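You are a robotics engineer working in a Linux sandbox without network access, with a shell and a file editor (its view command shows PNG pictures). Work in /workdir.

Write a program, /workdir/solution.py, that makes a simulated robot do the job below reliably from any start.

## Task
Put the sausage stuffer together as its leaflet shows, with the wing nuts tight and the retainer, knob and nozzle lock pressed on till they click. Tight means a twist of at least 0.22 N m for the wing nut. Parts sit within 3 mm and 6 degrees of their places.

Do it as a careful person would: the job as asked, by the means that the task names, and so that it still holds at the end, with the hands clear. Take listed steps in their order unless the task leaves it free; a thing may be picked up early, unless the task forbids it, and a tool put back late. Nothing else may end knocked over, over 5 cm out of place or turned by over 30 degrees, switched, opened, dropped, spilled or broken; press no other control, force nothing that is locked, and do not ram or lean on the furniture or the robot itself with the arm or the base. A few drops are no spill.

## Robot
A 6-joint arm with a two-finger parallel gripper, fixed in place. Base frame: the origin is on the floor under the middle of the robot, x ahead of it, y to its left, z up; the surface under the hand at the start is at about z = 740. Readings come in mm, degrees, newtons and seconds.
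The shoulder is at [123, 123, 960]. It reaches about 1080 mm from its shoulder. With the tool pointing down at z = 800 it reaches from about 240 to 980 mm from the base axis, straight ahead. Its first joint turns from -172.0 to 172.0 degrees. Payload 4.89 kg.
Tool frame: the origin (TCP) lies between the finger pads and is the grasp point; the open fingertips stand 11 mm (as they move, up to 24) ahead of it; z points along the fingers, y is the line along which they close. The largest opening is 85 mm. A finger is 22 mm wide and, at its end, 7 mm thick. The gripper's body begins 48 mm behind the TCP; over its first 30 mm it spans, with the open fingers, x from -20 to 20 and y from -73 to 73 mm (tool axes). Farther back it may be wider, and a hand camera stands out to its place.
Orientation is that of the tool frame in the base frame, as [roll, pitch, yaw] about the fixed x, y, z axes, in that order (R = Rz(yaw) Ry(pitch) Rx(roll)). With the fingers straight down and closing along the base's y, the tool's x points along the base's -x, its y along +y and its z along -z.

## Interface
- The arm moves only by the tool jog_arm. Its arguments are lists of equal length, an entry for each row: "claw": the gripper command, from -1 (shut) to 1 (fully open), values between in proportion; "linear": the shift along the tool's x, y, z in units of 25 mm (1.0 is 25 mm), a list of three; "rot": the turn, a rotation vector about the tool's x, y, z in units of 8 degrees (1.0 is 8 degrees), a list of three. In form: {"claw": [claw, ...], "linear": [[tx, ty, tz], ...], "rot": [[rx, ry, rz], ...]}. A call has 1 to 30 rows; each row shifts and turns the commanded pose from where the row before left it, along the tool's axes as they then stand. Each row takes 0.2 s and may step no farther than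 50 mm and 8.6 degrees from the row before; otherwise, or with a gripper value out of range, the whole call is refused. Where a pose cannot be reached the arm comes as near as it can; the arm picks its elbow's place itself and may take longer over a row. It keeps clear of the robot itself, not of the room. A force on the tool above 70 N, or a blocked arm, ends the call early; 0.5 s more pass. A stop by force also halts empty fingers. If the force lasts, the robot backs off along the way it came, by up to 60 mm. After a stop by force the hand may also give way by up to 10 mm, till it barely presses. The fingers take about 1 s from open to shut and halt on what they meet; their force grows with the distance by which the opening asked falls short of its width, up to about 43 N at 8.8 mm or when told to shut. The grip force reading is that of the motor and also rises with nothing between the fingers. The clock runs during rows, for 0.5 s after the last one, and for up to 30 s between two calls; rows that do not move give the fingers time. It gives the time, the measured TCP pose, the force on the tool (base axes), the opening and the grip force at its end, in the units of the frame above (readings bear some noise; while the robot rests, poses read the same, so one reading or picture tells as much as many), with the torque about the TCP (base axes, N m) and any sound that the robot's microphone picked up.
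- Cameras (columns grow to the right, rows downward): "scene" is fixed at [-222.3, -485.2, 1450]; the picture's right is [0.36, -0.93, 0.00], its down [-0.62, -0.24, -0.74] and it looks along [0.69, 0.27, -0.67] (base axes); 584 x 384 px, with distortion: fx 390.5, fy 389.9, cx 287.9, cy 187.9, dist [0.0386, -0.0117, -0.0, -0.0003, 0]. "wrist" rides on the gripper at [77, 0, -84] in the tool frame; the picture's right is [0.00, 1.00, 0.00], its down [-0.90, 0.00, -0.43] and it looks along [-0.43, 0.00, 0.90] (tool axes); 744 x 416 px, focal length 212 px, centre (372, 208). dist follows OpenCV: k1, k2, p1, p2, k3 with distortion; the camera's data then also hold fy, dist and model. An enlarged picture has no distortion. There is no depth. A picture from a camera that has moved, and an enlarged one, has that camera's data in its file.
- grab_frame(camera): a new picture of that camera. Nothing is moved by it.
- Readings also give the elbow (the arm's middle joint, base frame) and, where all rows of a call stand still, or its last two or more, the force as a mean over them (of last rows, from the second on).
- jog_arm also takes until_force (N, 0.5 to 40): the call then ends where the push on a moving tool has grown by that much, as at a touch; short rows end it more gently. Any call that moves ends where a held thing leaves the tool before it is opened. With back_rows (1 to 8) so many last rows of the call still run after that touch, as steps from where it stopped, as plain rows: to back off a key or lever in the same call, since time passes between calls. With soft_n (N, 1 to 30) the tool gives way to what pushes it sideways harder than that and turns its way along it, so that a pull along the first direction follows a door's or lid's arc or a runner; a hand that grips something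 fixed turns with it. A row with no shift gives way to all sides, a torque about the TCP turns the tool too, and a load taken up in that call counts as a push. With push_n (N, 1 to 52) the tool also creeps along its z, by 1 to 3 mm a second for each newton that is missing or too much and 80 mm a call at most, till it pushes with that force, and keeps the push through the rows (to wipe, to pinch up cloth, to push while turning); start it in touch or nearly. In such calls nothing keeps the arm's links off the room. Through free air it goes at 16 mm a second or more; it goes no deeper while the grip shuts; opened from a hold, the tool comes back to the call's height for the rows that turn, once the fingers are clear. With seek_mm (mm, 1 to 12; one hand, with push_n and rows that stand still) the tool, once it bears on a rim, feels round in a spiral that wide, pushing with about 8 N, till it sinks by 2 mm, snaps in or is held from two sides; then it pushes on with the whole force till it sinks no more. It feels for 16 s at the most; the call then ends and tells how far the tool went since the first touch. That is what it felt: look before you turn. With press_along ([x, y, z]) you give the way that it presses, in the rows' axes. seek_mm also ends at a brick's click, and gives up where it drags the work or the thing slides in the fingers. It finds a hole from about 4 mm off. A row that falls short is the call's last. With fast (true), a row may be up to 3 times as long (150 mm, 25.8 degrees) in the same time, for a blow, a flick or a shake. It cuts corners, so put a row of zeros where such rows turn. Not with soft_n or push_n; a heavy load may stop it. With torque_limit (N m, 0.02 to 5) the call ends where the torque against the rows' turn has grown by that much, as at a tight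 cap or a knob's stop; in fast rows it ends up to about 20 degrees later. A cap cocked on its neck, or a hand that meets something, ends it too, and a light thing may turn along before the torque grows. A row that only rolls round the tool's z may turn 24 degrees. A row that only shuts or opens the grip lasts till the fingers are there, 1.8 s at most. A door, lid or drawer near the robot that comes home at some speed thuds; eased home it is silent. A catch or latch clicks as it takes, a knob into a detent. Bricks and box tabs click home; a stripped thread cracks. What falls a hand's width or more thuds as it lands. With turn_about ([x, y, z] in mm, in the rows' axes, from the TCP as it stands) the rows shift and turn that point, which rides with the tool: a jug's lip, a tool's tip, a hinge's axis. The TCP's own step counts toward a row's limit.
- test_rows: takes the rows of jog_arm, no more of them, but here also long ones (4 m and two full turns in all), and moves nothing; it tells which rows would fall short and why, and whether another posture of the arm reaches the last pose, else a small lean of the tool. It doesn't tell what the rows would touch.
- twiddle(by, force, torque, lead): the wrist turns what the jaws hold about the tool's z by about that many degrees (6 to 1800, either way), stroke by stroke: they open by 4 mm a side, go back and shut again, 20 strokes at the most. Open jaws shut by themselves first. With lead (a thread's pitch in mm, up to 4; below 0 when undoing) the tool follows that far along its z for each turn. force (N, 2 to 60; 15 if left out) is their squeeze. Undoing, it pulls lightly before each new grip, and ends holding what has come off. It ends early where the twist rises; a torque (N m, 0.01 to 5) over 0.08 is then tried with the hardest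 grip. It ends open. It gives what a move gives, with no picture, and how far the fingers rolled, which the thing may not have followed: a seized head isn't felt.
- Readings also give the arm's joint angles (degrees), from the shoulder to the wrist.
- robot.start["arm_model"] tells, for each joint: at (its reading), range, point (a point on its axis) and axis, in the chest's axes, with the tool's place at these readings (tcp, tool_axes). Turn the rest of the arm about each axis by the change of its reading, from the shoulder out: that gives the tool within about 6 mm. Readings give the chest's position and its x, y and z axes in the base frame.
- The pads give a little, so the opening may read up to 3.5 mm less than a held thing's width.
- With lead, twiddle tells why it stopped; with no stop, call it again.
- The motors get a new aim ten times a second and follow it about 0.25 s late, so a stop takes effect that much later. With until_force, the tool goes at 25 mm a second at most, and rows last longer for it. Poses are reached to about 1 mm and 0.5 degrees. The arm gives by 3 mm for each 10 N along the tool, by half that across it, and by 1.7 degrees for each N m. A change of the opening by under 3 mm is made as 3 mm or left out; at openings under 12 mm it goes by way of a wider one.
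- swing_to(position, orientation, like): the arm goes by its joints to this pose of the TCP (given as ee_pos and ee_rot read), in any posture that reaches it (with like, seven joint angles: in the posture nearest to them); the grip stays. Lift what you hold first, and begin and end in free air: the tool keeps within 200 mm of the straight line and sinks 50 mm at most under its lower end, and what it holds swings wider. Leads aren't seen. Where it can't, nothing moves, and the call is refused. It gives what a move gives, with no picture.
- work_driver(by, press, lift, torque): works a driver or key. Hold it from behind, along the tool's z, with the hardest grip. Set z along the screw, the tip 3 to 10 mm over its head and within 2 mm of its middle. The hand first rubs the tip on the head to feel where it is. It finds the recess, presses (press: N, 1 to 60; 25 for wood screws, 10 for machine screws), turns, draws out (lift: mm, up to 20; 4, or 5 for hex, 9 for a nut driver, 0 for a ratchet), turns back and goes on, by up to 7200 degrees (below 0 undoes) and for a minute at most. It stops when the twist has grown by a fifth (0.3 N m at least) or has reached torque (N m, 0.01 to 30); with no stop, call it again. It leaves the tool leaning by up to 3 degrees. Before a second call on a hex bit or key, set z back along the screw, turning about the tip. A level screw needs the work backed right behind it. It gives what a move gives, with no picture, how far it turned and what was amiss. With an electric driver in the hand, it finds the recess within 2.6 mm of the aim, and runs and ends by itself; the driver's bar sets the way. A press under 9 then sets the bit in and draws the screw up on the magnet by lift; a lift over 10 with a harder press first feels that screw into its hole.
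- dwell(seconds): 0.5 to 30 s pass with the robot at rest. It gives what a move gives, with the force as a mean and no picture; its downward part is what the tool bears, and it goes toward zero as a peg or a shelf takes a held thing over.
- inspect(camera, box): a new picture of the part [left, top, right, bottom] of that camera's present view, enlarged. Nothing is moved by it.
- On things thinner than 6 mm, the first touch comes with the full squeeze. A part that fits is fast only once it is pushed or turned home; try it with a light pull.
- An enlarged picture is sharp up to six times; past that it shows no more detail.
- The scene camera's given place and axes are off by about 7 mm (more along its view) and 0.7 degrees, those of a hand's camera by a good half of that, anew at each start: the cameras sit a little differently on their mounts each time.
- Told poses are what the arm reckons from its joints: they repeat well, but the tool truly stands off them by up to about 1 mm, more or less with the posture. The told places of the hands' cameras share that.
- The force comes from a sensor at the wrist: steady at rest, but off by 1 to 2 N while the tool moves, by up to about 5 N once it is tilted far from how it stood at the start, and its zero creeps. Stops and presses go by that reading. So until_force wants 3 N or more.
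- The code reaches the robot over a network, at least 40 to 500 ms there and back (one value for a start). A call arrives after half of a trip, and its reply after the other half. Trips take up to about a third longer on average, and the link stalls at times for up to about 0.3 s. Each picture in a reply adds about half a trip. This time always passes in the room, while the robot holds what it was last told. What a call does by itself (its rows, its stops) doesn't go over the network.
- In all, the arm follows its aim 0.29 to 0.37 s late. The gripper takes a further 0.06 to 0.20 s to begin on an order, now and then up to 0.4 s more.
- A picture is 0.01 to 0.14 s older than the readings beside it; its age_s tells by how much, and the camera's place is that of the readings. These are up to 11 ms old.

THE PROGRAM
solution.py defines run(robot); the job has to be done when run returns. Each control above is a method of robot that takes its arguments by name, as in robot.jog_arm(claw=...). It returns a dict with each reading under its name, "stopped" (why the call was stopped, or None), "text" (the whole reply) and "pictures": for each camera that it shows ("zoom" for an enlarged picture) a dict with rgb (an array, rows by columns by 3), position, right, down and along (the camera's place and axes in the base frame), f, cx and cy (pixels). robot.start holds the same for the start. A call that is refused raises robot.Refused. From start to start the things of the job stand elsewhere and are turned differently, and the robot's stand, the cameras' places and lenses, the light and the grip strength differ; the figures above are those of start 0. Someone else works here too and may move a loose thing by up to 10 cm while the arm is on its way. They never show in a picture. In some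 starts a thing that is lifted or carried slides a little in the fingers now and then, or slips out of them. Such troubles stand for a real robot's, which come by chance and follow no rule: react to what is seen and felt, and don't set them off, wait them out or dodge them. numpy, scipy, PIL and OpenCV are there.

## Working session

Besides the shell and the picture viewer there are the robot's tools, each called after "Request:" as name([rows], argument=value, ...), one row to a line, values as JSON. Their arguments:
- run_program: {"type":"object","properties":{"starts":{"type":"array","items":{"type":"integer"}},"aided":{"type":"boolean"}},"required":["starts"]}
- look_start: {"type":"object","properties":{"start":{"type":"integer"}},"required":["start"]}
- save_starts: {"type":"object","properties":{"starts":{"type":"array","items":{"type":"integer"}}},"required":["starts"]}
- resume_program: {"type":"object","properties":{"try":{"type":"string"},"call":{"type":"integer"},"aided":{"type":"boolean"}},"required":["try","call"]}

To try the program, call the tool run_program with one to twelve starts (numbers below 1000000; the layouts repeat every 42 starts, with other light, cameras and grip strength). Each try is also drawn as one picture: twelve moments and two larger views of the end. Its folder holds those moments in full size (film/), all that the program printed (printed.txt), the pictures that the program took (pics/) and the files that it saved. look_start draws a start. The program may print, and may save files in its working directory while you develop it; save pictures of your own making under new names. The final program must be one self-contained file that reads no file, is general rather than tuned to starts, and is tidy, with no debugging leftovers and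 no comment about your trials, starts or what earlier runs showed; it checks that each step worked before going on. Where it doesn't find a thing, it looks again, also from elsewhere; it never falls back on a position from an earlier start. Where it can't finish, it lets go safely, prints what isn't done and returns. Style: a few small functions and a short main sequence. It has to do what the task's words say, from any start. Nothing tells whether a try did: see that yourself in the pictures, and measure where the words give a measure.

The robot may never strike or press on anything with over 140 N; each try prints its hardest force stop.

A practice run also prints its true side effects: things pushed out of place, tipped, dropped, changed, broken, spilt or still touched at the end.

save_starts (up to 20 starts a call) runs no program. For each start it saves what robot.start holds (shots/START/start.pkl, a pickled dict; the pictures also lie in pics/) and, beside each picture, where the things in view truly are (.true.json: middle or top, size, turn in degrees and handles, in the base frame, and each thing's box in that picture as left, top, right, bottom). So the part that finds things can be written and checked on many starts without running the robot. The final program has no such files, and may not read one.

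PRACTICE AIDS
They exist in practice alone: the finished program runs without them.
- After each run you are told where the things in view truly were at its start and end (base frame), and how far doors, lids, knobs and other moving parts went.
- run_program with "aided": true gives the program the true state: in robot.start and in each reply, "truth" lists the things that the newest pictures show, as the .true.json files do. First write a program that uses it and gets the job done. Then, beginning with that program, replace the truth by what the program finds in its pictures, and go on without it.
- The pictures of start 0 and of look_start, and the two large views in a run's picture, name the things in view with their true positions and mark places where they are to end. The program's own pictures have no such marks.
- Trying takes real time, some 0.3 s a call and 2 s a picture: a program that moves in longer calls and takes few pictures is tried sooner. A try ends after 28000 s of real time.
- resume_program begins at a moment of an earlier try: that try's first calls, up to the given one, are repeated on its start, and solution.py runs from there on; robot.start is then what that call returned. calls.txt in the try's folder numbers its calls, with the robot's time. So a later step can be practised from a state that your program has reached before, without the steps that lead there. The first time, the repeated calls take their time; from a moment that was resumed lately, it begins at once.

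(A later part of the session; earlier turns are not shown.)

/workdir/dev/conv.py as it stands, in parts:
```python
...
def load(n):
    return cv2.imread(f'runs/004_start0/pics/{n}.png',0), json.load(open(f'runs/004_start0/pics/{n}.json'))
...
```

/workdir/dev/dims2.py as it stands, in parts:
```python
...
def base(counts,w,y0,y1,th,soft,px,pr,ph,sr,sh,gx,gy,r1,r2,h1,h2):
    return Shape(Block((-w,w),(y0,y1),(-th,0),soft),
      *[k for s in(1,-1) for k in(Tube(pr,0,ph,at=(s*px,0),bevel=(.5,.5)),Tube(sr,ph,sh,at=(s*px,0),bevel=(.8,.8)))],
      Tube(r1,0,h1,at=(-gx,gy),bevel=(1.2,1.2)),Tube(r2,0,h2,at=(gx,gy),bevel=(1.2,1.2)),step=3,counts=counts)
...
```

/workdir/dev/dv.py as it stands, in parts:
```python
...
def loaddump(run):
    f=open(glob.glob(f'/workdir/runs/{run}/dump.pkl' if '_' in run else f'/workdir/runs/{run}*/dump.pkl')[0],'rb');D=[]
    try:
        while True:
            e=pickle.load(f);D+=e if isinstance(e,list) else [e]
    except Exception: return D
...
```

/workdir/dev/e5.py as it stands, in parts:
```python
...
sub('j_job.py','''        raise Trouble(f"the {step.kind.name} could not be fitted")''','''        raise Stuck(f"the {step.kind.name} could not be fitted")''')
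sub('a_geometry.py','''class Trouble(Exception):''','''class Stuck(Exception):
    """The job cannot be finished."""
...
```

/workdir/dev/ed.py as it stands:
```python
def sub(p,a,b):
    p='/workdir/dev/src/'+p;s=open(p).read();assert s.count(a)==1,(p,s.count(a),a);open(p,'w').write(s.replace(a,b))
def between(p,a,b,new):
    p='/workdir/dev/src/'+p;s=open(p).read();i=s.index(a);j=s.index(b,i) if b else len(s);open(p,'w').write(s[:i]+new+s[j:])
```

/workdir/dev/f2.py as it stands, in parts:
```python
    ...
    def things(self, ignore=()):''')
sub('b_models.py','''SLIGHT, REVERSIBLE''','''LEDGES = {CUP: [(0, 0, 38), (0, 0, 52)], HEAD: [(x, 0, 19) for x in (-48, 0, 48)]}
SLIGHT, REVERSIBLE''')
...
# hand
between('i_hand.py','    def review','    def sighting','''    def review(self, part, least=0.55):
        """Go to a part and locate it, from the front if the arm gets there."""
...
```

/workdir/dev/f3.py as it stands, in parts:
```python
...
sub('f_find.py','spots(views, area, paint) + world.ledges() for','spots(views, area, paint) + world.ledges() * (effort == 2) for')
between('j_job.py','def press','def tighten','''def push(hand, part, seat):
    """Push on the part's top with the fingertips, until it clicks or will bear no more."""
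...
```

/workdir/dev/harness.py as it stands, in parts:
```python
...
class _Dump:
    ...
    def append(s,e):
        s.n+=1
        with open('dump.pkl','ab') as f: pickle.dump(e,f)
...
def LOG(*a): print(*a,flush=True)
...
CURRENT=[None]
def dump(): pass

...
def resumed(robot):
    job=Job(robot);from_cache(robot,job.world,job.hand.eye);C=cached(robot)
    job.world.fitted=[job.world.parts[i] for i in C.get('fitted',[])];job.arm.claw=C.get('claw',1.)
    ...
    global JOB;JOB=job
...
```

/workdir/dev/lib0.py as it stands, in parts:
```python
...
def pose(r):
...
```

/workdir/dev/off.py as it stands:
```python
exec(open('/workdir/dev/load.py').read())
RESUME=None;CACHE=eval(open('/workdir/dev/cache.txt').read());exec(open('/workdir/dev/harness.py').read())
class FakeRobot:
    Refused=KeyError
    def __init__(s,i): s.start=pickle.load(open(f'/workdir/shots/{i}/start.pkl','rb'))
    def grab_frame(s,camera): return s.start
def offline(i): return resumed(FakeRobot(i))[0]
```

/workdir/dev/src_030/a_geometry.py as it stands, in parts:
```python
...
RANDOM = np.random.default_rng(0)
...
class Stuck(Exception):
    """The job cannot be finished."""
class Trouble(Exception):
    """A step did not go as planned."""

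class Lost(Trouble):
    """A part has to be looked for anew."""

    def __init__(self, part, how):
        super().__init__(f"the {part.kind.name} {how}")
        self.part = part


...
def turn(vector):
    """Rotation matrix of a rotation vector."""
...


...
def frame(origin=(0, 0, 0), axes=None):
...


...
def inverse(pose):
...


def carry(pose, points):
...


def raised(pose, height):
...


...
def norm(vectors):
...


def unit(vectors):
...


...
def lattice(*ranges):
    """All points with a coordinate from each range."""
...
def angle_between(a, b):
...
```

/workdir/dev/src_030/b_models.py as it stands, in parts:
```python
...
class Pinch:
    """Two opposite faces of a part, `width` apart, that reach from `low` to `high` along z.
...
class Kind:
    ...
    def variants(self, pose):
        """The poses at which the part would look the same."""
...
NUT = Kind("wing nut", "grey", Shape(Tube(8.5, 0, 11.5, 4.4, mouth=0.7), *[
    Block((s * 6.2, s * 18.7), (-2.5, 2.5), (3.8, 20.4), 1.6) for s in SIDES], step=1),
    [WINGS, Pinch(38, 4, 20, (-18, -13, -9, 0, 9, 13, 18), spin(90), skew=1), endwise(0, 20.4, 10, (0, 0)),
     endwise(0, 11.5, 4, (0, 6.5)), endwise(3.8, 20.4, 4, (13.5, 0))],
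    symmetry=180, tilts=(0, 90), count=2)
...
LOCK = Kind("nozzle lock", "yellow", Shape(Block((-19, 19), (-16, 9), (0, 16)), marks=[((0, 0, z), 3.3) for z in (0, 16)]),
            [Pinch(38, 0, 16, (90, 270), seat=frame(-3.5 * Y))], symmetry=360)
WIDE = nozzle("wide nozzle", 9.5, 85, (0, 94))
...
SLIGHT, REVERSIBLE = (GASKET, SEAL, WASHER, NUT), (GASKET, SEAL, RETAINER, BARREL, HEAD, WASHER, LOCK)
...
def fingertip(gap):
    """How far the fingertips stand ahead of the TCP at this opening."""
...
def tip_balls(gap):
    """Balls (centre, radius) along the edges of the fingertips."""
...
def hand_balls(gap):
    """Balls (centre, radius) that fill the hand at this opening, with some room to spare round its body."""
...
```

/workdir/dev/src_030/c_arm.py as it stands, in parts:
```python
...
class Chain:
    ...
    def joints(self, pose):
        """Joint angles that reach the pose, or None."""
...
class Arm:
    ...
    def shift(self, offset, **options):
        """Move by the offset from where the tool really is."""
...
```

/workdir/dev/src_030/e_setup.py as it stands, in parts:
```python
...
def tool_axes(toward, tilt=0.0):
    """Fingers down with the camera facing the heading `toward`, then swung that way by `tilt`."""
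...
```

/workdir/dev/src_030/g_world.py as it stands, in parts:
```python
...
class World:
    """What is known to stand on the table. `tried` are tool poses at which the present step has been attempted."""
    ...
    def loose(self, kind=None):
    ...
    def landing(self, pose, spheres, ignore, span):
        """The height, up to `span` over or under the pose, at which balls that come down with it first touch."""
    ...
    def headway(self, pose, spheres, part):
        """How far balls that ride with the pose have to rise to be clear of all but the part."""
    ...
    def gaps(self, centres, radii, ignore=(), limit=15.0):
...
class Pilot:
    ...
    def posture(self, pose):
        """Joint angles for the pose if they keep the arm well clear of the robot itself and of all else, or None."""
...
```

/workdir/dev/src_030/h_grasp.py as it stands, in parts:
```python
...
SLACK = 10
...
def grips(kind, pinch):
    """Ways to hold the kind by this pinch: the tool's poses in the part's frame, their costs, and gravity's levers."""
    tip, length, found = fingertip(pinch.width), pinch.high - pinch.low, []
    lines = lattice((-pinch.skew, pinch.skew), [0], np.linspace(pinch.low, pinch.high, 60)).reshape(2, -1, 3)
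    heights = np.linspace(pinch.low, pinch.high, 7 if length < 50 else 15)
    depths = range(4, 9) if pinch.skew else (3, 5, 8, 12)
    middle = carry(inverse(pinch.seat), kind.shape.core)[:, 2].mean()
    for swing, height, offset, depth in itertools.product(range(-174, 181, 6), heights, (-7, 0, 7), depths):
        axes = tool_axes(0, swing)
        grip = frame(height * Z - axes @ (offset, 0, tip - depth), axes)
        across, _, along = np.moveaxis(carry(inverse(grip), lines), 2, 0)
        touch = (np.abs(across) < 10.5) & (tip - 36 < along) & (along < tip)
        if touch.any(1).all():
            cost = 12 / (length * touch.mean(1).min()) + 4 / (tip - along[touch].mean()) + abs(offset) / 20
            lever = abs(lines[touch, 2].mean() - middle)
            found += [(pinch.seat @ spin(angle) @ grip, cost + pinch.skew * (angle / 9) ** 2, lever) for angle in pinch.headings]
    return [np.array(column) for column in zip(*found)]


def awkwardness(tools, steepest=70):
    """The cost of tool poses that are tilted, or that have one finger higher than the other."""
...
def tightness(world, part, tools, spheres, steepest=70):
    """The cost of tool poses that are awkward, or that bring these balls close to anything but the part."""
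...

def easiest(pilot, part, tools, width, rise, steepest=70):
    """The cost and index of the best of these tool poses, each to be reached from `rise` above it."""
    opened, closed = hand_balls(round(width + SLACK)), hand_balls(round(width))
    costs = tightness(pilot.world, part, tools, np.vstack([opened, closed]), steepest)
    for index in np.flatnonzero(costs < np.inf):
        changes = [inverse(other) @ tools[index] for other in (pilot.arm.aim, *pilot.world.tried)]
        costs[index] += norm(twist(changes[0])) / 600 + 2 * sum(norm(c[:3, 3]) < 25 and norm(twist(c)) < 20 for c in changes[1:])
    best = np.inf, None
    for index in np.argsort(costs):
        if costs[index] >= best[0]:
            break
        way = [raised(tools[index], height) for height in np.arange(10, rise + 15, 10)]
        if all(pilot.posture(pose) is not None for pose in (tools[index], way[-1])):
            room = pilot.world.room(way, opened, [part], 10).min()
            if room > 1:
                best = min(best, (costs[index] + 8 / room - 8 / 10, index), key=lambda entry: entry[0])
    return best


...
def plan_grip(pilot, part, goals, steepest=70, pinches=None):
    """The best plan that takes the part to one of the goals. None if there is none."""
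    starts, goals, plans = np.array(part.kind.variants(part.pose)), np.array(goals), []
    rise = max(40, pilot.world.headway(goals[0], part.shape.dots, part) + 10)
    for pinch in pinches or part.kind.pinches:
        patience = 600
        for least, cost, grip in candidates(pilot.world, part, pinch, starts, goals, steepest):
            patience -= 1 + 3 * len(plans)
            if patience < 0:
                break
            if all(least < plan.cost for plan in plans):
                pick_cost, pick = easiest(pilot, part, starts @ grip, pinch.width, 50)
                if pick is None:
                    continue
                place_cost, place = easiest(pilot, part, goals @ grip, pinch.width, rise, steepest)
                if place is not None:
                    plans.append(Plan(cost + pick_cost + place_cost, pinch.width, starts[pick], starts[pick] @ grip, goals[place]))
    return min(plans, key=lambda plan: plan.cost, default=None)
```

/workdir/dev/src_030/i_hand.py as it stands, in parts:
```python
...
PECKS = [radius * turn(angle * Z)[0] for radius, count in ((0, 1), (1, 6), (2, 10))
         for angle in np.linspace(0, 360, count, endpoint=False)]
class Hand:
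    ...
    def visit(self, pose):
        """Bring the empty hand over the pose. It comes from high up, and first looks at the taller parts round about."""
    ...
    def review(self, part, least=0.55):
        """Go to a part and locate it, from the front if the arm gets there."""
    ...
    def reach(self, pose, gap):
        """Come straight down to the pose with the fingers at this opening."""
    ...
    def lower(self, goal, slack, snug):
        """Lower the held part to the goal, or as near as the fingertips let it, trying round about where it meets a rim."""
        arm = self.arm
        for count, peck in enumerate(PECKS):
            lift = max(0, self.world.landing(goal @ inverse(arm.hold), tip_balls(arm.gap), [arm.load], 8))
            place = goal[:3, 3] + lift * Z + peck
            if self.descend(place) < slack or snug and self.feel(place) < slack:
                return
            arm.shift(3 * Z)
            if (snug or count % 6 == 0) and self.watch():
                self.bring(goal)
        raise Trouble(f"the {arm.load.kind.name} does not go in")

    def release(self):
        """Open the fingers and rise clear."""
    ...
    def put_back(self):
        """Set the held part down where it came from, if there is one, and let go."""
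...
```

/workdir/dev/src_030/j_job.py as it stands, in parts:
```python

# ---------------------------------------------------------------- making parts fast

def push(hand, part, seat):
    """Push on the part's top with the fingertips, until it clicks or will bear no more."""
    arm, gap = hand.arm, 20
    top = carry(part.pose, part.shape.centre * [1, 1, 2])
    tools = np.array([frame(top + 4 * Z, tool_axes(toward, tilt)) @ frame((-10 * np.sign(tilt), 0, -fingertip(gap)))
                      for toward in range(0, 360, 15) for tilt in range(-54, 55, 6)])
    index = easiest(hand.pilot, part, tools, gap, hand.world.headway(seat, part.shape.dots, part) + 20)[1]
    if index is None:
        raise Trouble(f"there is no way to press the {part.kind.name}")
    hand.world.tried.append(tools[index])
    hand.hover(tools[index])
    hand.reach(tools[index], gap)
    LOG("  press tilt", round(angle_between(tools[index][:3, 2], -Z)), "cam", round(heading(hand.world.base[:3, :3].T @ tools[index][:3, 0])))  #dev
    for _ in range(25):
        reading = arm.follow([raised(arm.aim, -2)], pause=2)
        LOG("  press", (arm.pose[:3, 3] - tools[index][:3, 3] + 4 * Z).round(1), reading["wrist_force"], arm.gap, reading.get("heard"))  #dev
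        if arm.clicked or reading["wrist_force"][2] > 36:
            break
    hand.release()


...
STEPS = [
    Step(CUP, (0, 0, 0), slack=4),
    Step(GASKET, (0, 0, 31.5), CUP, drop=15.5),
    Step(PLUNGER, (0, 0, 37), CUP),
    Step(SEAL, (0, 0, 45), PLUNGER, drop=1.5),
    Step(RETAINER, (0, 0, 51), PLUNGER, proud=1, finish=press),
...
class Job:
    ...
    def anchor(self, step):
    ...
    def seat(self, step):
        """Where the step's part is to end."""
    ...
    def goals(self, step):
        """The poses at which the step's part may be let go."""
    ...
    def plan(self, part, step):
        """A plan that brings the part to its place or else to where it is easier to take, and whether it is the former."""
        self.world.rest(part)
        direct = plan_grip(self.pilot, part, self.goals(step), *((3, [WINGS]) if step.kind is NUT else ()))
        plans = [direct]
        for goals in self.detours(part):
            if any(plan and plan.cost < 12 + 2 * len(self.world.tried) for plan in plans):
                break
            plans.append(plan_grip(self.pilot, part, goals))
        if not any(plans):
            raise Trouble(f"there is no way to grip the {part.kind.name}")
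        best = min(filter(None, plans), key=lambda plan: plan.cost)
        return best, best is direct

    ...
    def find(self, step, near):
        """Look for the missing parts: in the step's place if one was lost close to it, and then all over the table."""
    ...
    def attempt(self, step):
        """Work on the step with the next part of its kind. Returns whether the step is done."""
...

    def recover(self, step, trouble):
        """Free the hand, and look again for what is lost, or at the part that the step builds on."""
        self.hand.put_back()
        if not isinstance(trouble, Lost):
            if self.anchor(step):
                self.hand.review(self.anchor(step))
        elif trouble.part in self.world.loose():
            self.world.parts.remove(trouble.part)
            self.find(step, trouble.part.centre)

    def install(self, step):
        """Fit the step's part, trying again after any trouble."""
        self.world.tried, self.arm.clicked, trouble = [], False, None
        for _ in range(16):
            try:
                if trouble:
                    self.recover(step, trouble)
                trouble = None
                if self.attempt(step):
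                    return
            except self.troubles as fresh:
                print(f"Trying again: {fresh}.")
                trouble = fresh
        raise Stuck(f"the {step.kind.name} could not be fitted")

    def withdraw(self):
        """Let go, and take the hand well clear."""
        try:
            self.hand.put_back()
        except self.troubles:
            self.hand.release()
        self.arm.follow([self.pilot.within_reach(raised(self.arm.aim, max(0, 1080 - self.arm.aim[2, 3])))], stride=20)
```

```bash
cd /workdir/dev; export OMP_NUM_THREADS=1; cat > t38.py <<'EOF'
# random drops: how often is there no plan
exec(open('/workdir/dev/off.py').read())
from scipy.spatial import ConvexHull
rng=np.random.default_rng(int(sys.argv[1]))
def stable(kind):
    S=kind.shape;H=ConvexHull(S.skin);c=S.core.mean(0)
    if not kind.symmetry: c=c*[0,0,1]
    d=unit(rng.normal(size=3))
    for s in (.3,)*30+(.1,)*30+(.03,)*40+(.01,)*30:
        e=unit(d+s*rng.normal(size=3)*.3)
        if ((S.skin-c)@e).max()<((S.skin-c)@d).max(): d=e
    R=Rotation.align_vectors([-Z],[d])[0].as_matrix()
    if kind in REVERSIBLE and R[2,2]<0: R=R@turn(180*Y)
    return turn(rng.uniform(0,360)*Z)@R
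def sample():
    global RESUME
    while True:
        st=rng.choice([2,4,9,10,17,6,7,15,18]);k=rng.integers(17)
        RESUME=pickle.load(open(f'/workdir/runs/030_start{st}/state{k}.pkl','rb'))
        job=offline(st);w=job.world;step=STEPS[k];part=w.loose(step.kind)[0]
        for _ in range(10):
            p=part.centre+(job.seat(step)[:3,3]-part.centre)*rng.uniform(0,1)+rng.normal(size=3)*30
            P=frame([*p[:2],0],stable(part.kind))@frame(-part.shape.centre);P=raised(P,748-carry(P,part.shape.skin)[:,2].min())
            sk=np.c_[part.shape.skin,0*part.shape.skin[:,0]]
            h=w.landing(P,sk,[part],10)
            if h>9.5: continue
            P=raised(P,h+.3);low=carry(P,part.shape.skin)[:,2].min()
            if w.gaps(np.array([[*p[:2],low]]),0.,[part])[0]>1.5: continue
            return st,k,P
def setup(st,k,P):
    global RESUME
    RESUME=pickle.load(open(f'/workdir/runs/030_start{st}/state{k}.pkl','rb'))
    job=offline(st);step=STEPS[k];part=job.world.loose(step.kind)[0];part.pose=P;return job,step,part
if __name__=='__main__' and sys.argv[2]!='-':
  out=[];t0=time.time()
  while time.time()-t0<float(sys.argv[2]):
    st,k,P=sample();job,step,part=setup(st,k,P);t=time.time()
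    try: pl,d=job.plan(part,step);r=(round(pl.cost,1),d)
    except Trouble: r=None
    print(st,k,part.kind.name,carry(inverse(job.world.base),part.centre).round(),round(angle_between(P[:3,2],Z)),r,round(time.time()-t,1),flush=True)
    out.append((st,k,P,r));pickle.dump(out,open(f'drops{sys.argv[1]}.pkl','wb'))
EOF
(python3 t38.py 1 500 > o1.txt 2>&1 &); python3 t38.py 2 500 > o2.txt 2>&1; sleep 15; cat o1.txt o2.txt | wc -l; cat o1.txt o2.txt | grep -v "True\|False" | sort -k2 -n
```

```text
190
                       ~~~~^^^^^^^^^^^^^^^^^^^^^^^^^^^^^^^^^^^^^^^^^^^^^^^^^^
                       ~~~~^^^^^^^^^^^^^^^^^^^^^^^^^^^^^^^^^^^^^^^^^^^^^^^^^^
           ~~~~~~^^
           ~~~~~~^^
    RESUME=pickle.load(open(f'/workdir/runs/030_start{st}/state{k}.pkl','rb'))
    RESUME=pickle.load(open(f'/workdir/runs/030_start{st}/state{k}.pkl','rb'))
    st,k,P=sample();job,step,part=setup(st,k,P);t=time.time()
    st,k,P=sample();job,step,part=setup(st,k,P);t=time.time()
  File "/workdir/dev/t38.py", line 19, in sample
  File "/workdir/dev/t38.py", line 19, in sample
  File "/workdir/dev/t38.py", line 37, in <module>
  File "/workdir/dev/t38.py", line 37, in <module>
2 0 outlet cup [-92. -24.  32.] 75 None 13.0
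FileNotFoundError: [Errno 2] No such file or directory: '/workdir/runs/030_start4/state15.pkl'
FileNotFoundError: [Errno 2] No such file or directory: '/workdir/runs/030_start4/state15.pkl'
Traceback (most recent call last):
Traceback (most recent call last):
10 3 piston seal [-229.  -79.   17.] 90 None 4.9
17 3 piston seal [-46.  30.   3.] 0 None 6.3
18 5 barrel [-314.   33.   20.] 90 None 5.7
10 6 cross head [-351.   -6.   19.] 89 None 0.1
15 6 cross head [-107.  -21.   16.] 26 None 0.1
15 6 cross head [-252.  -63.   18.] 63 None 0.1
15 6 cross head [-328.  -64.   18.] 90 None 0.1
18 6 cross head [-173.  -31.   19.] 83 None 0.1
18 6 cross head [-321. -108.   12.] 34 None 0.1
18 6 cross head [-95.  27.   6.] 0 None 4.0
4 6 cross head [-171.   11.   18.] 86 None 0.1
4 6 cross head [-220.   21.   18.] 89 None 0.1
7 6 cross head [-255.  -76.   13.] 37 None 0.1
9 6 cross head [-333.  -61.   18.] 87 None 0.1
18 7 guide bush [110.  43.  15.] 90 None 6.9
10 8 washer [ 80. -39.   1.] 0 None 3.0
17 8 washer [93. 26.  1.] 0 None 3.0
7 8 washer [ 184. -154.   -5.] 0 None 2.5
7 8 washer [ 234. -144.   -5.] 0 None 2.3
10 9 washer [ 15. -89.   1.] 0 None 2.2
10 9 washer [ 208. -227.   -4.] 0 None 2.5
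10 9 washer [-80. -44.   2.] 0 None 2.5
10 9 washer [129. -79. -12.] 11 None 3.4
2 9 washer [-40.  25.   1.] 0 None 3.1
4 9 washer [ 42. -84.   1.] 0 None 2.3
4 9 washer [ 50. -60.   1.] 0 None 2.7
7 9 washer [ 133. -116.  -14.] 0 None 2.3
9 9 washer [ 126. -146.  -14.] 0 None 2.0
9 9 washer [-16. -78.   1.] 0 None 2.4
6 10 wing nut [ 68. -13.   8.] 90 None 4.3
10 11 wing nut [ 67. -45.   8.] 127 None 4.1
2 11 wing nut [-33. -35.   8.] 90 None 4.5
6 11 wing nut [-48.  27.   8.] 90 None 7.4
6 11 wing nut [33. 49.  8.] 129 None 4.7
10 12 palm knob [41. 44. 19.] 66 None 5.6
10 14 nozzle lock [318.  26.  14.] 90 None 0.1
17 14 nozzle lock [275.   7.  13.] 90 None 0.1
18 14 nozzle lock [ 71. -57.  19.] 41 None 0.1
7 14 nozzle lock [132. -15.  -3.] 90 None 0.2
9 14 nozzle lock [ 248. -145.   13.] 90 None 0.1
```

```bash
cd /workdir/dev; cat o1.txt o2.txt | grep "True\|False" | sort -k2 -n | awk '{$1="";print}' | cut -c1-90 | grep -E "washer|nut|lock|seal|gasket|cup|barrel"
```

```text
 0 outlet cup [-13. -47. 24.] 180 (np.float64(3.8), False) 3.2
 0 outlet cup [-184. -72. 21.] 90 (np.float64(4.8), False) 3.8
 0 outlet cup [-176. -45. 21.] 90 (np.float64(4.8), False) 3.4
 0 outlet cup [-64. -4. 24.] 180 (np.float64(3.3), False) 1.5
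 0 outlet cup [-178. -81. 21.] 90 (np.float64(5.6), False) 2.7
 0 outlet cup [-6. -3. 24.] 180 (np.float64(1.1), False) 3.1
 0 outlet cup [-174. -73. 21.] 90 (np.float64(7.9), False) 2.3
 0 outlet cup [-31. 35. 27.] 90 (np.float64(5.9), False) 2.2
 0 outlet cup [-173. -24. 20.] 89 (np.float64(4.8), False) 4.5
 0 outlet cup [-166. -71. 32.] 90 (np.float64(5.1), False) 3.0
 0 outlet cup [-203. -97. 21.] 90 (np.float64(4.8), False) 3.2
 0 outlet cup [-12. 21. 27.] 90 (np.float64(5.7), False) 3.4
 1 gasket [-96. 16. 3.] 0 (np.float64(10.5), True) 0.7
 1 gasket [-187. -108. -2.] 3 (np.float64(6.8), True) 0.5
 1 gasket [-138. -42. -13.] 0 (np.float64(6.8), True) 0.5
 1 gasket [-351. -134. -3.] 0 (np.float64(7.4), True) 0.7
 1 gasket [-351. -140. -3.] 0 (np.float64(7.1), True) 0.6
 1 gasket [-247. -112. -4.] 0 (np.float64(6.9), True) 0.8
 1 gasket [-184. -77. -4.] 0 (np.float64(7.1), True) 0.5
 1 gasket [-377. -152. 4.] 0 (np.float64(6.5), True) 0.8
 1 gasket [-202. -74. -3.] 0 (np.float64(7.5), True) 0.4
 1 gasket [-147. -61. 11.] 90 (np.float64(9.6), True) 0.6
 1 gasket [-190. -67. -3.] 0 (np.float64(6.8), True) 0.4
 1 gasket [-223. -109. -3.] 0 (np.float64(6.9), True) 0.5
 1 gasket [-249. -82. 4.] 16 (np.float64(6.8), True) 0.9
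 1 gasket [-253. -129. -3.] 0 (np.float64(6.9), True) 0.5
 3 piston seal [-226. -123. -3.] 0 (np.float64(10.9), True) 0.8
 3 piston seal [-256. -98. -2.] 2 (np.float64(10.9), True) 0.8
 3 piston seal [-247. -113. -3.] 0 (np.float64(9.8), True) 0.9
 3 piston seal [-252. -133. -3.] 0 (np.float64(9.9), True) 0.9
 3 piston seal [-221. -140. -3.] 0 (np.float64(9.6), True) 1.1
 3 piston seal [-201. -117. -2.] 3 (np.float64(9.3), True) 1.2
 3 piston seal [-205. -153. -3.] 0 (np.float64(10.3), True) 0.8
 3 piston seal [-143. -90. -12.] 0 (np.float64(10.2), True) 1.5
 3 piston seal [-189. -119. -3.] 0 (np.float64(9.6), True) 1.5
 3 piston seal [-194. -130. -3.] 0 (np.float64(9.6), True) 1.2
 5 barrel [-326. 43. 21.] 90 (np.float64(1.3), False) 3.3
 5 barrel [-98. -23. 26.] 90 (np.float64(3.3), True) 0.5
 5 barrel [-246. 25. 20.] 90 (np.float64(1.3), False) 3.8
 5 barrel [-85. 23. 26.] 90 (np.float64(2.5), False) 5.0
 5 barrel [-70. 8. 26.] 90 (np.float64(7.0), False) 4.5
 5 barrel [-297. 63. 27.] 90 (np.float64(7.4), True) 0.6
 5 barrel [-105. 15. 26.] 90 (np.float64(10.8), True) 0.7
 8 washer [110. -77. 5.] 16 (np.float64(7.6), True) 0.7
 8 washer [139. -78. -12.] 9 (np.float64(9.1), True) 0.7
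 9 washer [ 27. -91. 7.] 31 (np.float64(10.5), True) 0.8
 10 wing nut [203. -12. 3.] 90 (np.float64(1.9), False) 1.8
 10 wing nut [134. 21. -7.] 90 (np.float64(5.4), False) 1.9
 10 wing nut [309. -85. 3.] 90 (np.float64(9.6), False) 0.5
 10 wing nut [ 77. -43. 8.] 127 (np.float64(8.3), False) 2.8
 10 wing nut [203. -35. 3.] 90 (np.float64(9.2), False) 0.6
 10 wing nut [238. 38. 3.] 90 (np.float64(1.7), False) 1.9
 10 wing nut [84. 48. 10.] 0 (np.float64(3.0), False) 0.9
 10 wing nut [104. 27. 8.] 90 (np.float64(6.7), False) 3.6
 10 wing nut [302. -63. 2.] 90 (np.float64(10.1), False) 0.3
 11 wing nut [251. -74. 2.] 129 (np.float64(3.8), False) 0.7
 11 wing nut [ 35. -57. 8.] 129 (np.float64(3.7), False) 0.8
 11 wing nut [ 362. -118. 2.] 129 (np.float64(6.0), False) 0.7
 11 wing nut [ 207. -131. 1.] 127 (np.float64(3.9), False) 0.7
 11 wing nut [209. -83. 2.] 90 (np.float64(6.7), False) 1.3
 11 wing nut [161. -38. 2.] 90 (np.float64(1.7), False) 3.3
 11 wing nut [187. -43. 4.] 0 (np.float64(5.8), True) 0.2
 11 wing nut [355. -38. 3.] 90 (np.float64(10.2), False) 0.5
 11 wing nut [ 89. -27. 10.] 0 (np.float64(3.4), False) 1.1
 11 wing nut [129. -56. -8.] 127 (np.float64(3.9), False) 0.7
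 14 nozzle lock [177. -25. 2.] 0 (np.float64(1.8), False) 2.3
 14 nozzle lock [ 58. -80. 12.] 90 (np.float64(8.7), False) 0.7
 14 nozzle lock [160. -10. 7.] 90 (np.float64(5.3), True) 0.2
 14 nozzle lock [ 159. -101. 2.] 0 (np.float64(2.8), True) 1.2
 14 nozzle lock [293. -22. 2.] 0 (np.float64(2.9), True) 1.1
 14 nozzle lock [307. -42. 2.] 0 (np.float64(2.9), True) 1.1
 14 nozzle lock [339. -33. 7.] 90 (np.float64(5.2), False) 2.5
 14 nozzle lock [ 171. -119. 6.] 21 (np.float64(2.3), True) 0.4
 14 nozzle lock [167. -88. 8.] 34 (np.float64(2.6), True) 0.2
```

```bash
cd /workdir/dev; export OMP_NUM_THREADS=1; cat > f5.py <<'EOF'
from ed import *
sub('a_geometry.py','''class Lost(Trouble):
    """A part has to be looked for anew."""

    def __init__(self, part, how):
        super().__init__(f"the {part.kind.name} {how}")
        self.part = part
''','''class Misplaced(Trouble):
    """Something is wrong with where a part lies."""

    def __init__(self, part, how):
        super().__init__(f"the {part.kind.name} {how}")
        self.part = part


class Lost(Misplaced):
    """A part has to be looked for anew."""


class Cornered(Misplaced):
    """A part has to be pushed into the open before it can be taken."""
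''')
sub('b_models.py','''[Pinch(38, 0, 16, (90, 270), seat=frame(-3.5 * Y))], symmetry=360)''','''[Pinch(38, 0, 16, (90, 270), frame(-3.5 * Y)), Pinch(25, 0, 16, (0, 180), frame(-3.5 * Y))], symmetry=360)''')
sub('h_grasp.py','''    depths = range(4, 9) if pinch.skew else (3, 5, 8, 12)''','''    depths = range(4, 9) if pinch.skew else (min(3, length - 0.7), 5, 8, 12)''')
sub('i_hand.py','''enumerate(PECKS):''','''enumerate(PECKS[:3] if snug else PECKS):''')
between('j_job.py','''# ---------------------------------------------------------------- making parts fast''','''    if index is None:''','''# ---------------------------------------------------------------- working with the fingertips

def touches(point, gap):
    """Tool poses that have the lowest edge of the fingertips at the point."""
    return np.array([frame(point, tool_axes(toward, tilt)) @ frame((-10 * np.sign(tilt), 0, -fingertip(gap)))
                     for toward in range(0, 360, 15) for tilt in range(-54, 55, 6)])


def shove_plan(pilot, part, length=40):
    """The tool pose from which to push the part towards more room, and the stroke to make."""
    world, spheres, skin = pilot.world, hand_balls(SLACK), carry(part.pose, part.shape.skin) - part.centre
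    ways = np.array([turn(angle * Z)[0] for angle in range(0, 360, 20)])
    room = sum(world.gaps(part.centre + length * ways + height * Z, 0, [part], height) for height in (15, 30, 60, 120))
    for way in ways[np.argsort(RANDOM.normal(0, 4, len(ways)) - room)]:
        slides = [frame(distance * way) for distance in np.linspace(8, length, 5)]
        if world.room([raised(slide @ part.pose, 2) for slide in slides], part.shape.dots, [part]).min() < 0:
            continue
        tools = touches(part.centre + ((skin @ way).min() - 12) * way + (skin[:, 2].min() + 1) * Z, 0)
        tools = tools[World.of(part).room(tools, spheres) > 0]
        for slide in slides:
            tools = tools[world.room(slide @ tools, spheres, [part]) > 0]
        index = easiest(pilot, part, tools, 0, 50)[1]
        if index is not None:
            return tools[index], length * way
    raise Trouble(f"there is no way to get at the {part.kind.name}")


def shove(hand, part):
    """Push the part along what it lies on, with the fingers shut."""
    tool, stroke = shove_plan(hand.pilot, part)
    LOG("  shove", hand.world.base[:3, :3].T @ stroke, "tilt", round(angle_between(tool[:3, 2], -Z)))  #dev
    hand.visit(tool)
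    hand.reach(tool, 0)
    hand.arm.shift(stroke, stride=4, until_force=8)
    LOG("  shoved", hand.arm.pose[:3, 3] - tool[:3, 3], hand.arm.reading["wrist_force"], hand.arm.reading["stopped"])  #dev
    part.pose = frame(hand.arm.pose[:3, 3] - tool[:3, 3] - 5 * unit(stroke)) @ part.pose
    hand.arm.shift(-4 * unit(stroke))
    hand.release()
    hand.review(part)


def push(hand, part, seat):
    """Push on the part's top with the fingertips, until it clicks or will bear no more."""
    arm, gap = hand.arm, 20
    tools = touches(carry(part.pose, part.shape.centre * [1, 1, 2]) + 4 * Z, gap)
    index = easiest(hand.pilot, part, tools, gap, hand.world.headway(seat, part.shape.dots, part) + 20)[1]
''')
sub('j_job.py','''        tools = tools[World.of(part).room(tools, spheres) > 0]
        for slide in slides:
            tools = tools[world.room(slide @ tools, spheres, [part]) > 0]
''','''        tools = tools[world.room(tools, spheres) > 0]
        for slide in slides:
            tools = tools[world.room(slide @ tools, spheres, [part]) > 0]
''')
sub('j_job.py','''            raise Trouble(f"there is no way to grip the {part.kind.name}")''','''            raise Cornered(part, "lies where it cannot be gripped")''')
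between('j_job.py','''    def recover(''','''    def withdraw''','''    def recover(self, step, trouble):
        """Free the hand; then look for a lost part, free a cornered one, or look again at what the step builds on."""
        self.hand.put_back()
        if isinstance(trouble, Cornered):
            shove(self.hand, trouble.part)
        elif isinstance(trouble, Lost) and trouble.part in self.world.loose():
            self.world.parts.remove(trouble.part)
            self.find(step, trouble.part.centre)
        elif self.anchor(step) and not isinstance(trouble, Lost):
            self.hand.review(self.anchor(step))

    def install(self, step, attempts=20, seconds=1500):
        """Fit the step's part, trying again after any trouble."""
        self.world.tried, self.arm.clicked, trouble = [], False, None
        deadline = self.arm.reading["time"] + seconds
        while attempts and self.arm.reading["time"] < deadline:
            attempts -= 1
            try:
                if trouble:
                    self.recover(step, trouble)
                trouble = None
                if self.attempt(step):
                    return
            except self.troubles as fresh:
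                print(f"Trying again: {fresh}.")
                trouble = fresh
        raise Stuck(f"the {step.kind.name} could not be fitted")

''')
EOF
python3 f5.py; sed -i 's/rng.choice(\[2,4,9/rng.choice([2,9/' t38.py; cat > t39.py <<'EOF'
sys_argv=__import__('sys').argv;files=sys_argv[1:];sys_argv[1:]=['0','-']
exec(open('/workdir/dev/t38.py').read())
exec(open('/workdir/dev/dv.py').read().split("if __name__")[0].split('\n',1)[1])
cases=[c for f in files for c in pickle.load(open(f,'rb')) if c[3] is None]
if '1' in files[0]: cases.insert(0,(12,11,loaddump('030_start12')[146][2],None))
for st,k,P,r in cases:
    job,step,part=setup(st,k,P);log=[]
    print(st,k,part.kind.name,carry(inverse(job.world.base),part.centre).round(),round(angle_between(P[:3,2],Z)),end=' ')
    for n in range(4):
        try: pl,d=job.plan(part,step);log.append(f'plan {pl.cost:.1f} {d} w{pl.width}');break
        except Cornered:
            try: tool,stroke=shove_plan(job.pilot,part)
            except Trouble: log.append('NO SHOVE');break
            part.pose=frame(stroke*.87)@part.pose
            part.pose=raised(part.pose,job.world.landing(part.pose,np.c_[part.shape.skin,0*part.shape.skin[:,0]],[part],16))
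            log.append(f'shove->{carry(inverse(job.world.base),part.centre).round()}')
    print(log,flush=True)
EOF
(timeout 560 python3 t39.py drops1.pkl > o1.txt 2>&1 &); timeout 560 python3 t39.py drops2.pkl > o2.txt 2>&1; sleep 20; cat o1.txt o2.txt
```

```text
12 11 wing nut [133.  91.  -8.] 125 ['NO SHOVE']
17 8 washer [93. 26.  2.] 0 ['shove->[127.  23. -14.]', 'shove->[136.  57. -14.]', 'plan 8.8 True w24']
18 5 barrel [-314.   33.   20.] 90 ['shove->[-349.   36.   20.]', 'shove->[-384.   39.   19.]', 'shove->[-418.   42.   20.]', 'shove->[-433.   74.   20.]']
4 6 cross head [-171.   11.   18.] 86 ['shove->[-199.   -9.   18.]', 'shove->[-224.   16.   18.]', 'shove->[-252.   -4.   18.]', 'shove->[-221.  -19.   18.]']
15 6 cross head [-328.  -64.   18.] 90 ['shove->[-300.  -44.   18.]', 'shove->[-324.  -20.   18.]', 'shove->[-327.   15.   18.]', 'shove->[-362.   18.   18.]']
18 7 guide bush [110.  43.  15.] 90 ['shove->[142.  28.  -1.]', 'plan 9.1 False w30']
10 6 cross head [-351.   -6.   19.] 89 ['shove->[-331.   23.   19.]', 'shove->[-359.    3.   19.]', 'shove->[-393.   -6.   19.]', 'shove->[-364.   14.   19.]']
4 6 cross head [-220.   21.   18.] 89 ['shove->[-200.   50.   18.]', 'shove->[-233.   41.   18.]', 'shove->[-202.   26.   18.]', 'shove->[-235.   17.   18.]']
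10 12 palm knob [41. 44. 19.] 66 ['NO SHOVE']
4 9 washer [ 42. -84.   2.] 0 ['plan 9.4 True w24']
10 11 wing nut [ 67. -45.   8.] 127 ['shove->[ 47. -73.   8.]', 'plan 11.6 False w38']
10 9 washer [-80. -44.   2.] 0 ['shove->[-115.  -41.    1.]', 'plan 7.3 True w24']
7 8 washer [ 234. -144.   -5.] 0 ['plan 9.0 True w24']
10 9 washer [ 15. -89.   2.] 0 ['plan 8.9 True w24']
7 9 washer [ 133. -116.  -14.] 0 ['plan 8.9 True w24']
10 9 washer [129. -79. -12.] 11 ['plan 13.0 True w24']
9 6 cross head [-333.  -61.   19.] 87 ['shove->[-324.  -28.   18.]', 'shove->[-352.  -48.   18.]', 'shove->[-328.  -72.   18.]', 'shove->[-359.  -58.   18.]']
10 8 washer [ 80. -39.   2.] 0 ['shove->[111. -53.   1.]', 'plan 8.0 True w24']
7 14 nozzle lock [132. -15.  -2.] 90 ['shove->[135. -50.  -3.]', 'shove->[138. -85.  -3.]', 'shove->[ 129. -118.   -4.]', 'plan 5.7 True w38']
18 6 cross head [-95.  27.   6.] 0 ['NO SHOVE']
2 11 wing nut [-33. -35.   9.] 90 ['NO SHOVE']
17 3 piston seal [-46.  30.   3.] 0 ['NO SHOVE']
2 0 outlet cup [-92. -24.  32.] 75 ['shove->[-127.  -21.   31.]', 'plan 5.5 False w58.6']
15 6 cross head [-107.  -21.   16.] 26 ['NO SHOVE']
6 11 wing nut [33. 49.  7.] 129 ['shove->[ 1. 64.  6.]', 'NO SHOVE']
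6 10 wing nut [ 68. -13.   8.] 90 ['NO SHOVE']
9 14 nozzle lock [ 248. -145.   13.] 90 ['plan 4.4 False w25']
9 9 washer [ 126. -146.  -14.] 0 ['plan 8.9 True w24']
15 6 cross head [-252.  -63.   18.] 63 ['shove->[-220.  -78.   18.]', 'shove->[-223.  -43.   18.]', 'shove->[-226.   -9.   18.]', 'shove->[-198.   11.   18.]']
7 8 washer [ 184. -154.   -4.] 0 ['shove->[ 218. -157.   -5.]', 'shove->[ 187. -142.   -5.]', 'plan 14.8 True w24']
10 9 washer [ 208. -227.   -4.] 0 ['plan 8.9 True w24']
10 3 piston seal [-229.  -79.   18.] 90 ['shove->[-196.  -70.   17.]', 'shove->[-171.  -95.   17.]', 'plan 2.6 False w46']
18 6 cross head [-321. -108.   12.] 34 ['shove->[-324.  -74.   12.]', 'shove->[-355.  -59.   12.]', 'shove->[-321.  -62.   12.]', 'shove->[-345.  -37.   13.]']
18 14 nozzle lock [ 71. -57.  19.] 41 ['plan 1.8 False w25']
9 9 washer [-16. -78.   2.] 0 ['plan 10.9 True w24']
10 14 nozzle lock [318.  26.  14.] 90 ['plan 4.5 False w25']
18 6 cross head [-173.  -31.   19.] 83 ['shove->[-202.  -51.   19.]', 'shove->[-235.  -60.   18.]', 'shove->[-270.  -57.   19.]', 'shove->[-245.  -82.   19.]']
17 14 nozzle lock [275.   7.  13.] 90 ['plan 4.4 False w25']
7 6 cross head [-255.  -76.   13.] 37 ['shove->[-258.  -41.   13.]', 'shove->[-244.  -73.   13.]', 'shove->[-253. -106.   13.]', 'shove->[-228. -131.   13.]']
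4 9 washer [ 50. -60.   2.] 0 ['shove->[ 52. -94.   1.]', 'plan 9.0 True w24']
2 9 washer [-40.  25.   2.] 0 ['NO SHOVE']
6 11 wing nut [-48.  27.   8.] 90 ['NO SHOVE']
```

```bash
cd /workdir/dev; export OMP_NUM_THREADS=1; cat > f6.py <<'EOF'
from ed import *
sub('h_grasp.py','''def easiest(pilot, part, tools, width, rise, steepest=70):
    """The cost and index of the best of these tool poses, each to be reached from `rise` above it."""
    opened, closed = hand_balls(round(width + SLACK)), hand_balls(round(width))''','''def easiest(pilot, part, tools, width, rise, steepest=70, slack=SLACK):
    """The cost and index of the best of these tool poses, each to be reached from `rise` above it."""
    opened, closed = hand_balls(round(width + slack)), hand_balls(round(width))''')
between('j_job.py','''def shove_plan(''','''def shove(hand''','''def shove_plan(pilot, part, length=40):
    """The tool pose from which to push the part towards more room, and the stroke to make."""
    world, skin = pilot.world, carry(part.pose, part.shape.skin) - part.centre
    ways, floor = np.array([turn(angle * Z)[0] for angle in range(0, 360, 15)]), skin[:, 2].min()
    room = sum(world.gaps(part.centre + length * ways + height * Z, 0, [part], height) for height in (15, 30, 60, 120))
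    for way in ways[np.argsort(RANDOM.normal(0, 4, len(ways)) - room)]:
        slides = [frame(distance * way) for distance in np.linspace(8, length, 5)]
        if world.room([raised(slide @ part.pose, 2) for slide in slides], part.shape.dots, [part]).min() < 0:
            continue
        spots = lattice((skin @ way).min() - np.arange(-2, 15, 4), (-6, 0, 6), (floor + 1, min(0, floor + 25)))
        tools = np.vstack([touches(part.centre + spot @ (way, np.cross(Z, way), Z), 0) for spot in spots])
        tools = tools[(world.room(tools, tip_balls(0)) > 1) & (world.room(slides[0] @ tools, tip_balls(0)) < 0)]
        tools = tools[world.room(tools, hand_balls(0)) > 1]
        for slide in slides[::2]:
            tools = tools[world.room(slide @ tools, hand_balls(0), [part]) > 0]
        index = easiest(pilot, part, tools, 0, 50, slack=0)[1]
        if index is not None:
            return tools[index], length * way
    raise Trouble(f"there is no way to get at the {part.kind.name}")


''')
EOF
python3 f6.py; sed -i "s/if c\[3\] is None\]/if c[3] is None and c[1] not in (6,14) and (c[1] not in (8,9) or abs(carry(inverse(setup(*c[:3])[0].world.base),c[2][:3,3])[0])<100)]/; s/print(log,flush=True)/print(log,round(time.time()-t0),flush=True)/; s/;log=\[\]/;log=[];t0=time.time()/" t39.py
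(timeout 400 python3 t39.py drops1.pkl > o1.txt 2>&1 &); timeout 400 python3 t39.py drops2.pkl > o2.txt 2>&1; sleep 30; cat o1.txt o2.txt
```

```text
12 11 wing nut [133.  91.  -8.] 125 ['shove->[99. 82. -7.]', 'shove->[133.  73.  -7.]', 'plan 5.3 False w38'] 15
17 8 washer [93. 26.  2.] 0 ['shove->[127.  26. -14.]', 'plan 13.2 True w24'] 8
18 5 barrel [-314.   33.   20.] 90 ['shove->[-281.   42.   20.]', 'plan 5.7 False w52'] 12
18 7 guide bush [110.  43.  15.] 90 ['shove->[135.  68.  -1.]', 'shove->[104.  85.  -0.]', 'shove->[135.  68.  -0.]', 'shove->[104.  85.  -0.]'] 31
10 12 palm knob [41. 44. 19.] 66 ['shove->[17. 69. 16.]', 'shove->[-17.  78.   3.]', 'shove->[-51.  87.   4.]', 'shove->[-85.  87.   4.]'] 38
4 9 washer [ 42. -84.   2.] 0 ['plan 9.4 True w24'] 1
10 11 wing nut [ 67. -45.   8.] 127 ['shove->[ 50. -75.   8.]', 'plan 9.5 False w38'] 12
10 9 washer [-80. -44.   2.] 0 ['shove->[-115.  -44.    1.]', 'plan 7.9 True w24'] 6
10 9 washer [ 15. -89.   2.] 0 ['plan 8.9 True w24'] 1
10 8 washer [ 80. -39.   2.] 0 ['shove->[110. -56.   1.]', 'plan 8.2 True w24'] 5
2 11 wing nut [-33. -35.   9.] 90 ['NO SHOVE'] 11
17 3 piston seal [-46.  30.   3.] 0 ['NO SHOVE'] 14
2 0 outlet cup [-92. -24.  32.] 75 ['shove->[-126.  -15.   31.]', 'plan 4.7 False w58.6'] 21
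6 11 wing nut [33. 49.  7.] 129 ['shove->[ 8. 74. -8.]', 'shove->[-26.  83.  -9.]', 'shove->[-60.  83.  -8.]', 'shove->[-95.  83.  -8.]'] 33
6 10 wing nut [ 68. -13.   8.] 90 ['shove->[ 50. -44.   8.]', 'shove->[ 50. -78.   8.]', 'plan 9.6 False w38'] 23
10 3 piston seal [-229.  -79.   18.] 90 ['shove->[-199.  -96.   17.]', 'shove->[-165. -105.   17.]', 'plan 2.6 False w46'] 17
9 9 washer [-16. -78.   2.] 0 ['plan 10.9 True w24'] 1
4 9 washer [ 50. -60.   2.] 0 ['shove->[ 49. -94.   1.]', 'plan 9.0 True w24'] 5
2 9 washer [-40.  25.   2.] 0 ['NO SHOVE'] 12
6 11 wing nut [-48.  27.   8.] 90 ['shove->[-81.  18.   8.]', 'shove->[-90.  52.   8.]', 'plan 9.7 False w16.599999999999998'] 32
```

```bash
cd /workdir/dev; export OMP_NUM_THREADS=1; cat > f7.py <<'EOF'
from ed import *
sub('j_job.py','''    for way in ways[np.argsort(RANDOM.normal(0, 4, len(ways)) - room)]:''','''    for way in ways[np.argsort(RANDOM.normal(0, 4, len(ways)) + 25 * ways @ world.base[:3, 1] - room)]:''')
sub('j_job.py','''push the part towards more room,''','''push the part towards more room and away from the leaflet,''')
EOF
python3 f7.py; cat build.py; tail -3 ../runs/030_start12/calls.txt | cut -c1-200; tail -2 ../runs/030_start12/calls.txt | wc; (timeout 300 python3 t39.py drops1.pkl > o1.txt 2>&1 &); timeout 300 python3 t39.py drops2.pkl > o2.txt 2>&1; sleep 10; cat o1.txt o2.txt | grep shove
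```

```text
import sys,glob
src=''.join(open(p).read() for p in sorted(glob.glob('/workdir/dev/src/*.py'))).rstrip('\n')+'\n'
if len(sys.argv)>1:
    R=None
    if len(sys.argv)>3:
        import pickle
        d=glob.glob(f'/workdir/runs/{sys.argv[2]}*')[0];R=pickle.load(open(f'{d}/state{sys.argv[3]}.pkl','rb'))
        L=[l.split() for l in open(d+'/calls.txt') if l[0].isdigit()]
        print('resume',d,'call',[l[0] for l in L if abs(float(l[1])-R['time'])<.06])
    src+='\n\nRESUME='+repr(R)+'\nCACHE='+open('/workdir/dev/cache.txt').read()+'\n'+open('/workdir/dev/harness.py').read()+'\n'+open(sys.argv[1]).read()
else:
    src=''.join(l for l in src.splitlines(True) if not l.rstrip().endswith('#dev'))
open('/workdir/solution.py','w').write(src)
compile(src,'solution.py','exec')
1381 1948.9 s jog_arm
1382 1954.1 s jog_arm
1383 1959.5 s jog_arm
      2       8      44
12 11 wing nut [133.  91.  -8.] 125 ['shove->[133.  57.  -7.]', 'plan 8.3 False w38'] 9
17 8 washer [93. 26.  2.] 0 ['shove->[123.   9. -14.]', 'shove->[132. -25. -14.]', 'plan 10.8 True w24'] 10
18 5 barrel [-314.   33.   20.] 90 ['shove->[-348.   24.   19.]', 'shove->[-383.   24.   20.]', 'shove->[-407.   -1.   20.]', 'shove->[-441.    8.   20.]'] 25
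18 7 guide bush [110.  43.  15.] 90 ['shove->[135.  18.  -1.]', 'NO SHOVE'] 14
10 12 palm knob [41. 44. 19.] 66 ['shove->[17. 69. 16.]', 'shove->[-13.  86.   3.]', 'shove->[-48.  86.   4.]', 'shove->[-83.  86.   4.]'] 39
10 11 wing nut [ 67. -45.   8.] 127 ['shove->[ 50. -75.   8.]', 'plan 9.5 False w38'] 12
10 9 washer [-80. -44.   2.] 0 ['shove->[-110.  -61.    1.]', 'plan 8.1 True w24'] 5
10 8 washer [ 80. -39.   2.] 0 ['shove->[104. -63.   1.]', 'plan 9.2 True w24'] 5
2 0 outlet cup [-92. -24.  32.] 75 ['shove->[-127.  -24.   31.]', 'plan 6.4 False w58.6'] 19
6 11 wing nut [33. 49.  7.] 129 ['shove->[67. 49.  8.]', 'shove->[67. 84. -8.]', 'shove->[101.  75.  -8.]', 'plan 8.1 False w38'] 26
6 10 wing nut [ 68. -13.   8.] 90 ['shove->[ 50. -44.   8.]', 'shove->[ 50. -78.   8.]', 'plan 9.6 False w38'] 19
10 3 piston seal [-229.  -79.   18.] 90 ['shove->[-205. -104.   17.]', 'plan 20.2 True w46'] 10
4 9 washer [ 50. -60.   2.] 0 ['shove->[ 49. -94.   1.]', 'plan 9.0 True w24'] 5
6 11 wing nut [-48.  27.   8.] 90 ['shove->[-81.  18.   8.]', 'shove->[-115.    9.    6.]', 'plan 3.7 False w11.5'] 28
```

```bash
cd /workdir/dev; export OMP_NUM_THREADS=1; cat > t40.py <<'EOF'
__import__('sys').argv[1:]=['0','-']
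exec(open('/workdir/dev/t38.py').read())
st,k,P,r=[c for c in pickle.load(open('drops1.pkl','rb')) if c[3] is None and c[1]==5][0]
job,step,part=setup(st,k,P);w=job.world
print(part.centre,P[:3,2],[(p.kind.name,carry(inverse(w.base),p.centre).round()) for p in w.loose() if norm(p.centre-part.centre)<200])
starts=np.array(part.kind.variants(part.pose))
for pinch in part.kind.pinches:
    poses,costs,lev=grips(part.kind,pinch)
    tools=(starts[:,None]@poses).reshape(-1,4,4)
    a=awkwardness(tools);t=tightness(w,part,tools,tip_balls(pinch.width));t2=tightness(w,part,tools,np.vstack([hand_balls(round(pinch.width+10)),hand_balls(round(pinch.width))]))
    ok=[i for i in np.flatnonzero(t2<np.inf)[::10] if job.pilot.posture(tools[i]) is not None]
    print(pinch.width,len(tools),np.isfinite(a).sum(),np.isfinite(t).sum(),np.isfinite(t2).sum(),len(ok),sorted({round(angle_between(tools[i][:3,2],-Z)) for i in ok}))
T=frame(part.centre,tool_axes(0));print(job.arm.chain.joints(T))
EOF
python3 t40.py
```

```text
[ 980.27 -182.11  775.3 ] [ 0.96 -0.29  0.  ] [('cross head', array([-347.,  -74.,    0.])), ('barrel', array([-314.,   33.,   20.]))]
52 259200 24840 22988 20217 410 [0, 6, 12, 15, 16, 18, 19, 23, 24, 28, 30, 33, 36, 39, 42, 44, 48, 50, 54, 55, 61]
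None
```

```bash
cd /workdir/dev; export OMP_NUM_THREADS=1; cat > f8.py <<'EOF'
from ed import *
sub('h_grasp.py','''            if patience < 0:
                break
            if all(least < plan.cost for plan in plans):''','''            if patience < 0 and plans:
                break
            if all(least < plan.cost for plan in plans) and (patience > 0 or patience % 10 == 0):''')
sub('h_grasp.py','''    """The best plan that takes the part to one of the goals. None if there is none."""''','''    """The best plan that takes the part to one of the goals, or None. Past the likeliest grips, only samples are tried."""''')
EOF
python3 f8.py; echo "t=time.time();pl,d=job.plan(part,step);print(pl.cost,d,time.time()-t)" >> t40.py; python3 t40.py
cat > x_shove.py <<'EOF'
def run(robot):
    cv2.setNumThreads(1)
    try:
        job,first=resumed(robot)
        job.world.loose(NUT)[0].pose=job.world.base@np.array([[0.79,-0.36,-0.49,137.43],[-0.61,-0.44,-0.66,97.9],[0.02,0.82,-0.57,-2.61],[0,0,0,1]])
        P=job.world.loose(NUT)[0].pose;P[:3,:3]=Rotation.from_matrix(P[:3,:3]).as_matrix()
        CURRENT[0]='wing nut';job.install(STEPS[11]);LOG('DONE',job.arm.reading['time'])
    except Exception: traceback.print_exc()
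    LOG('\n'*3+' '*3000)
EOF
python3 build.py x_shove.py 030_start12 11
```

```text
[ 980.27 -182.11  775.3 ] [ 0.96 -0.29  0.  ] [('cross head', array([-347.,  -74.,    0.])), ('barrel', array([-314.,   33.,   20.]))]
52 259200 24840 22988 20217 410 [0, 6, 12, 15, 16, 18, 19, 23, 24, 28, 30, 33, 36, 39, 42, 44, 48, 50, 54, 55, 61]
None
resume /workdir/runs/030_start12 call ['986']Traceback (most recent call last):
  File "/workdir/dev/t40.py", line 14, in <module>
    t=time.time();pl,d=job.plan(part,step);print(pl.cost,d,time.time()-t)
                       ~~~~~~~~^^^^^^^^^^^
  File "/workdir/dev/src/j_job.py", line 196, in plan
    raise Cornered(part, "lies where it cannot be gripped")
Cornered: the barrel lies where it cannot be gripped
```

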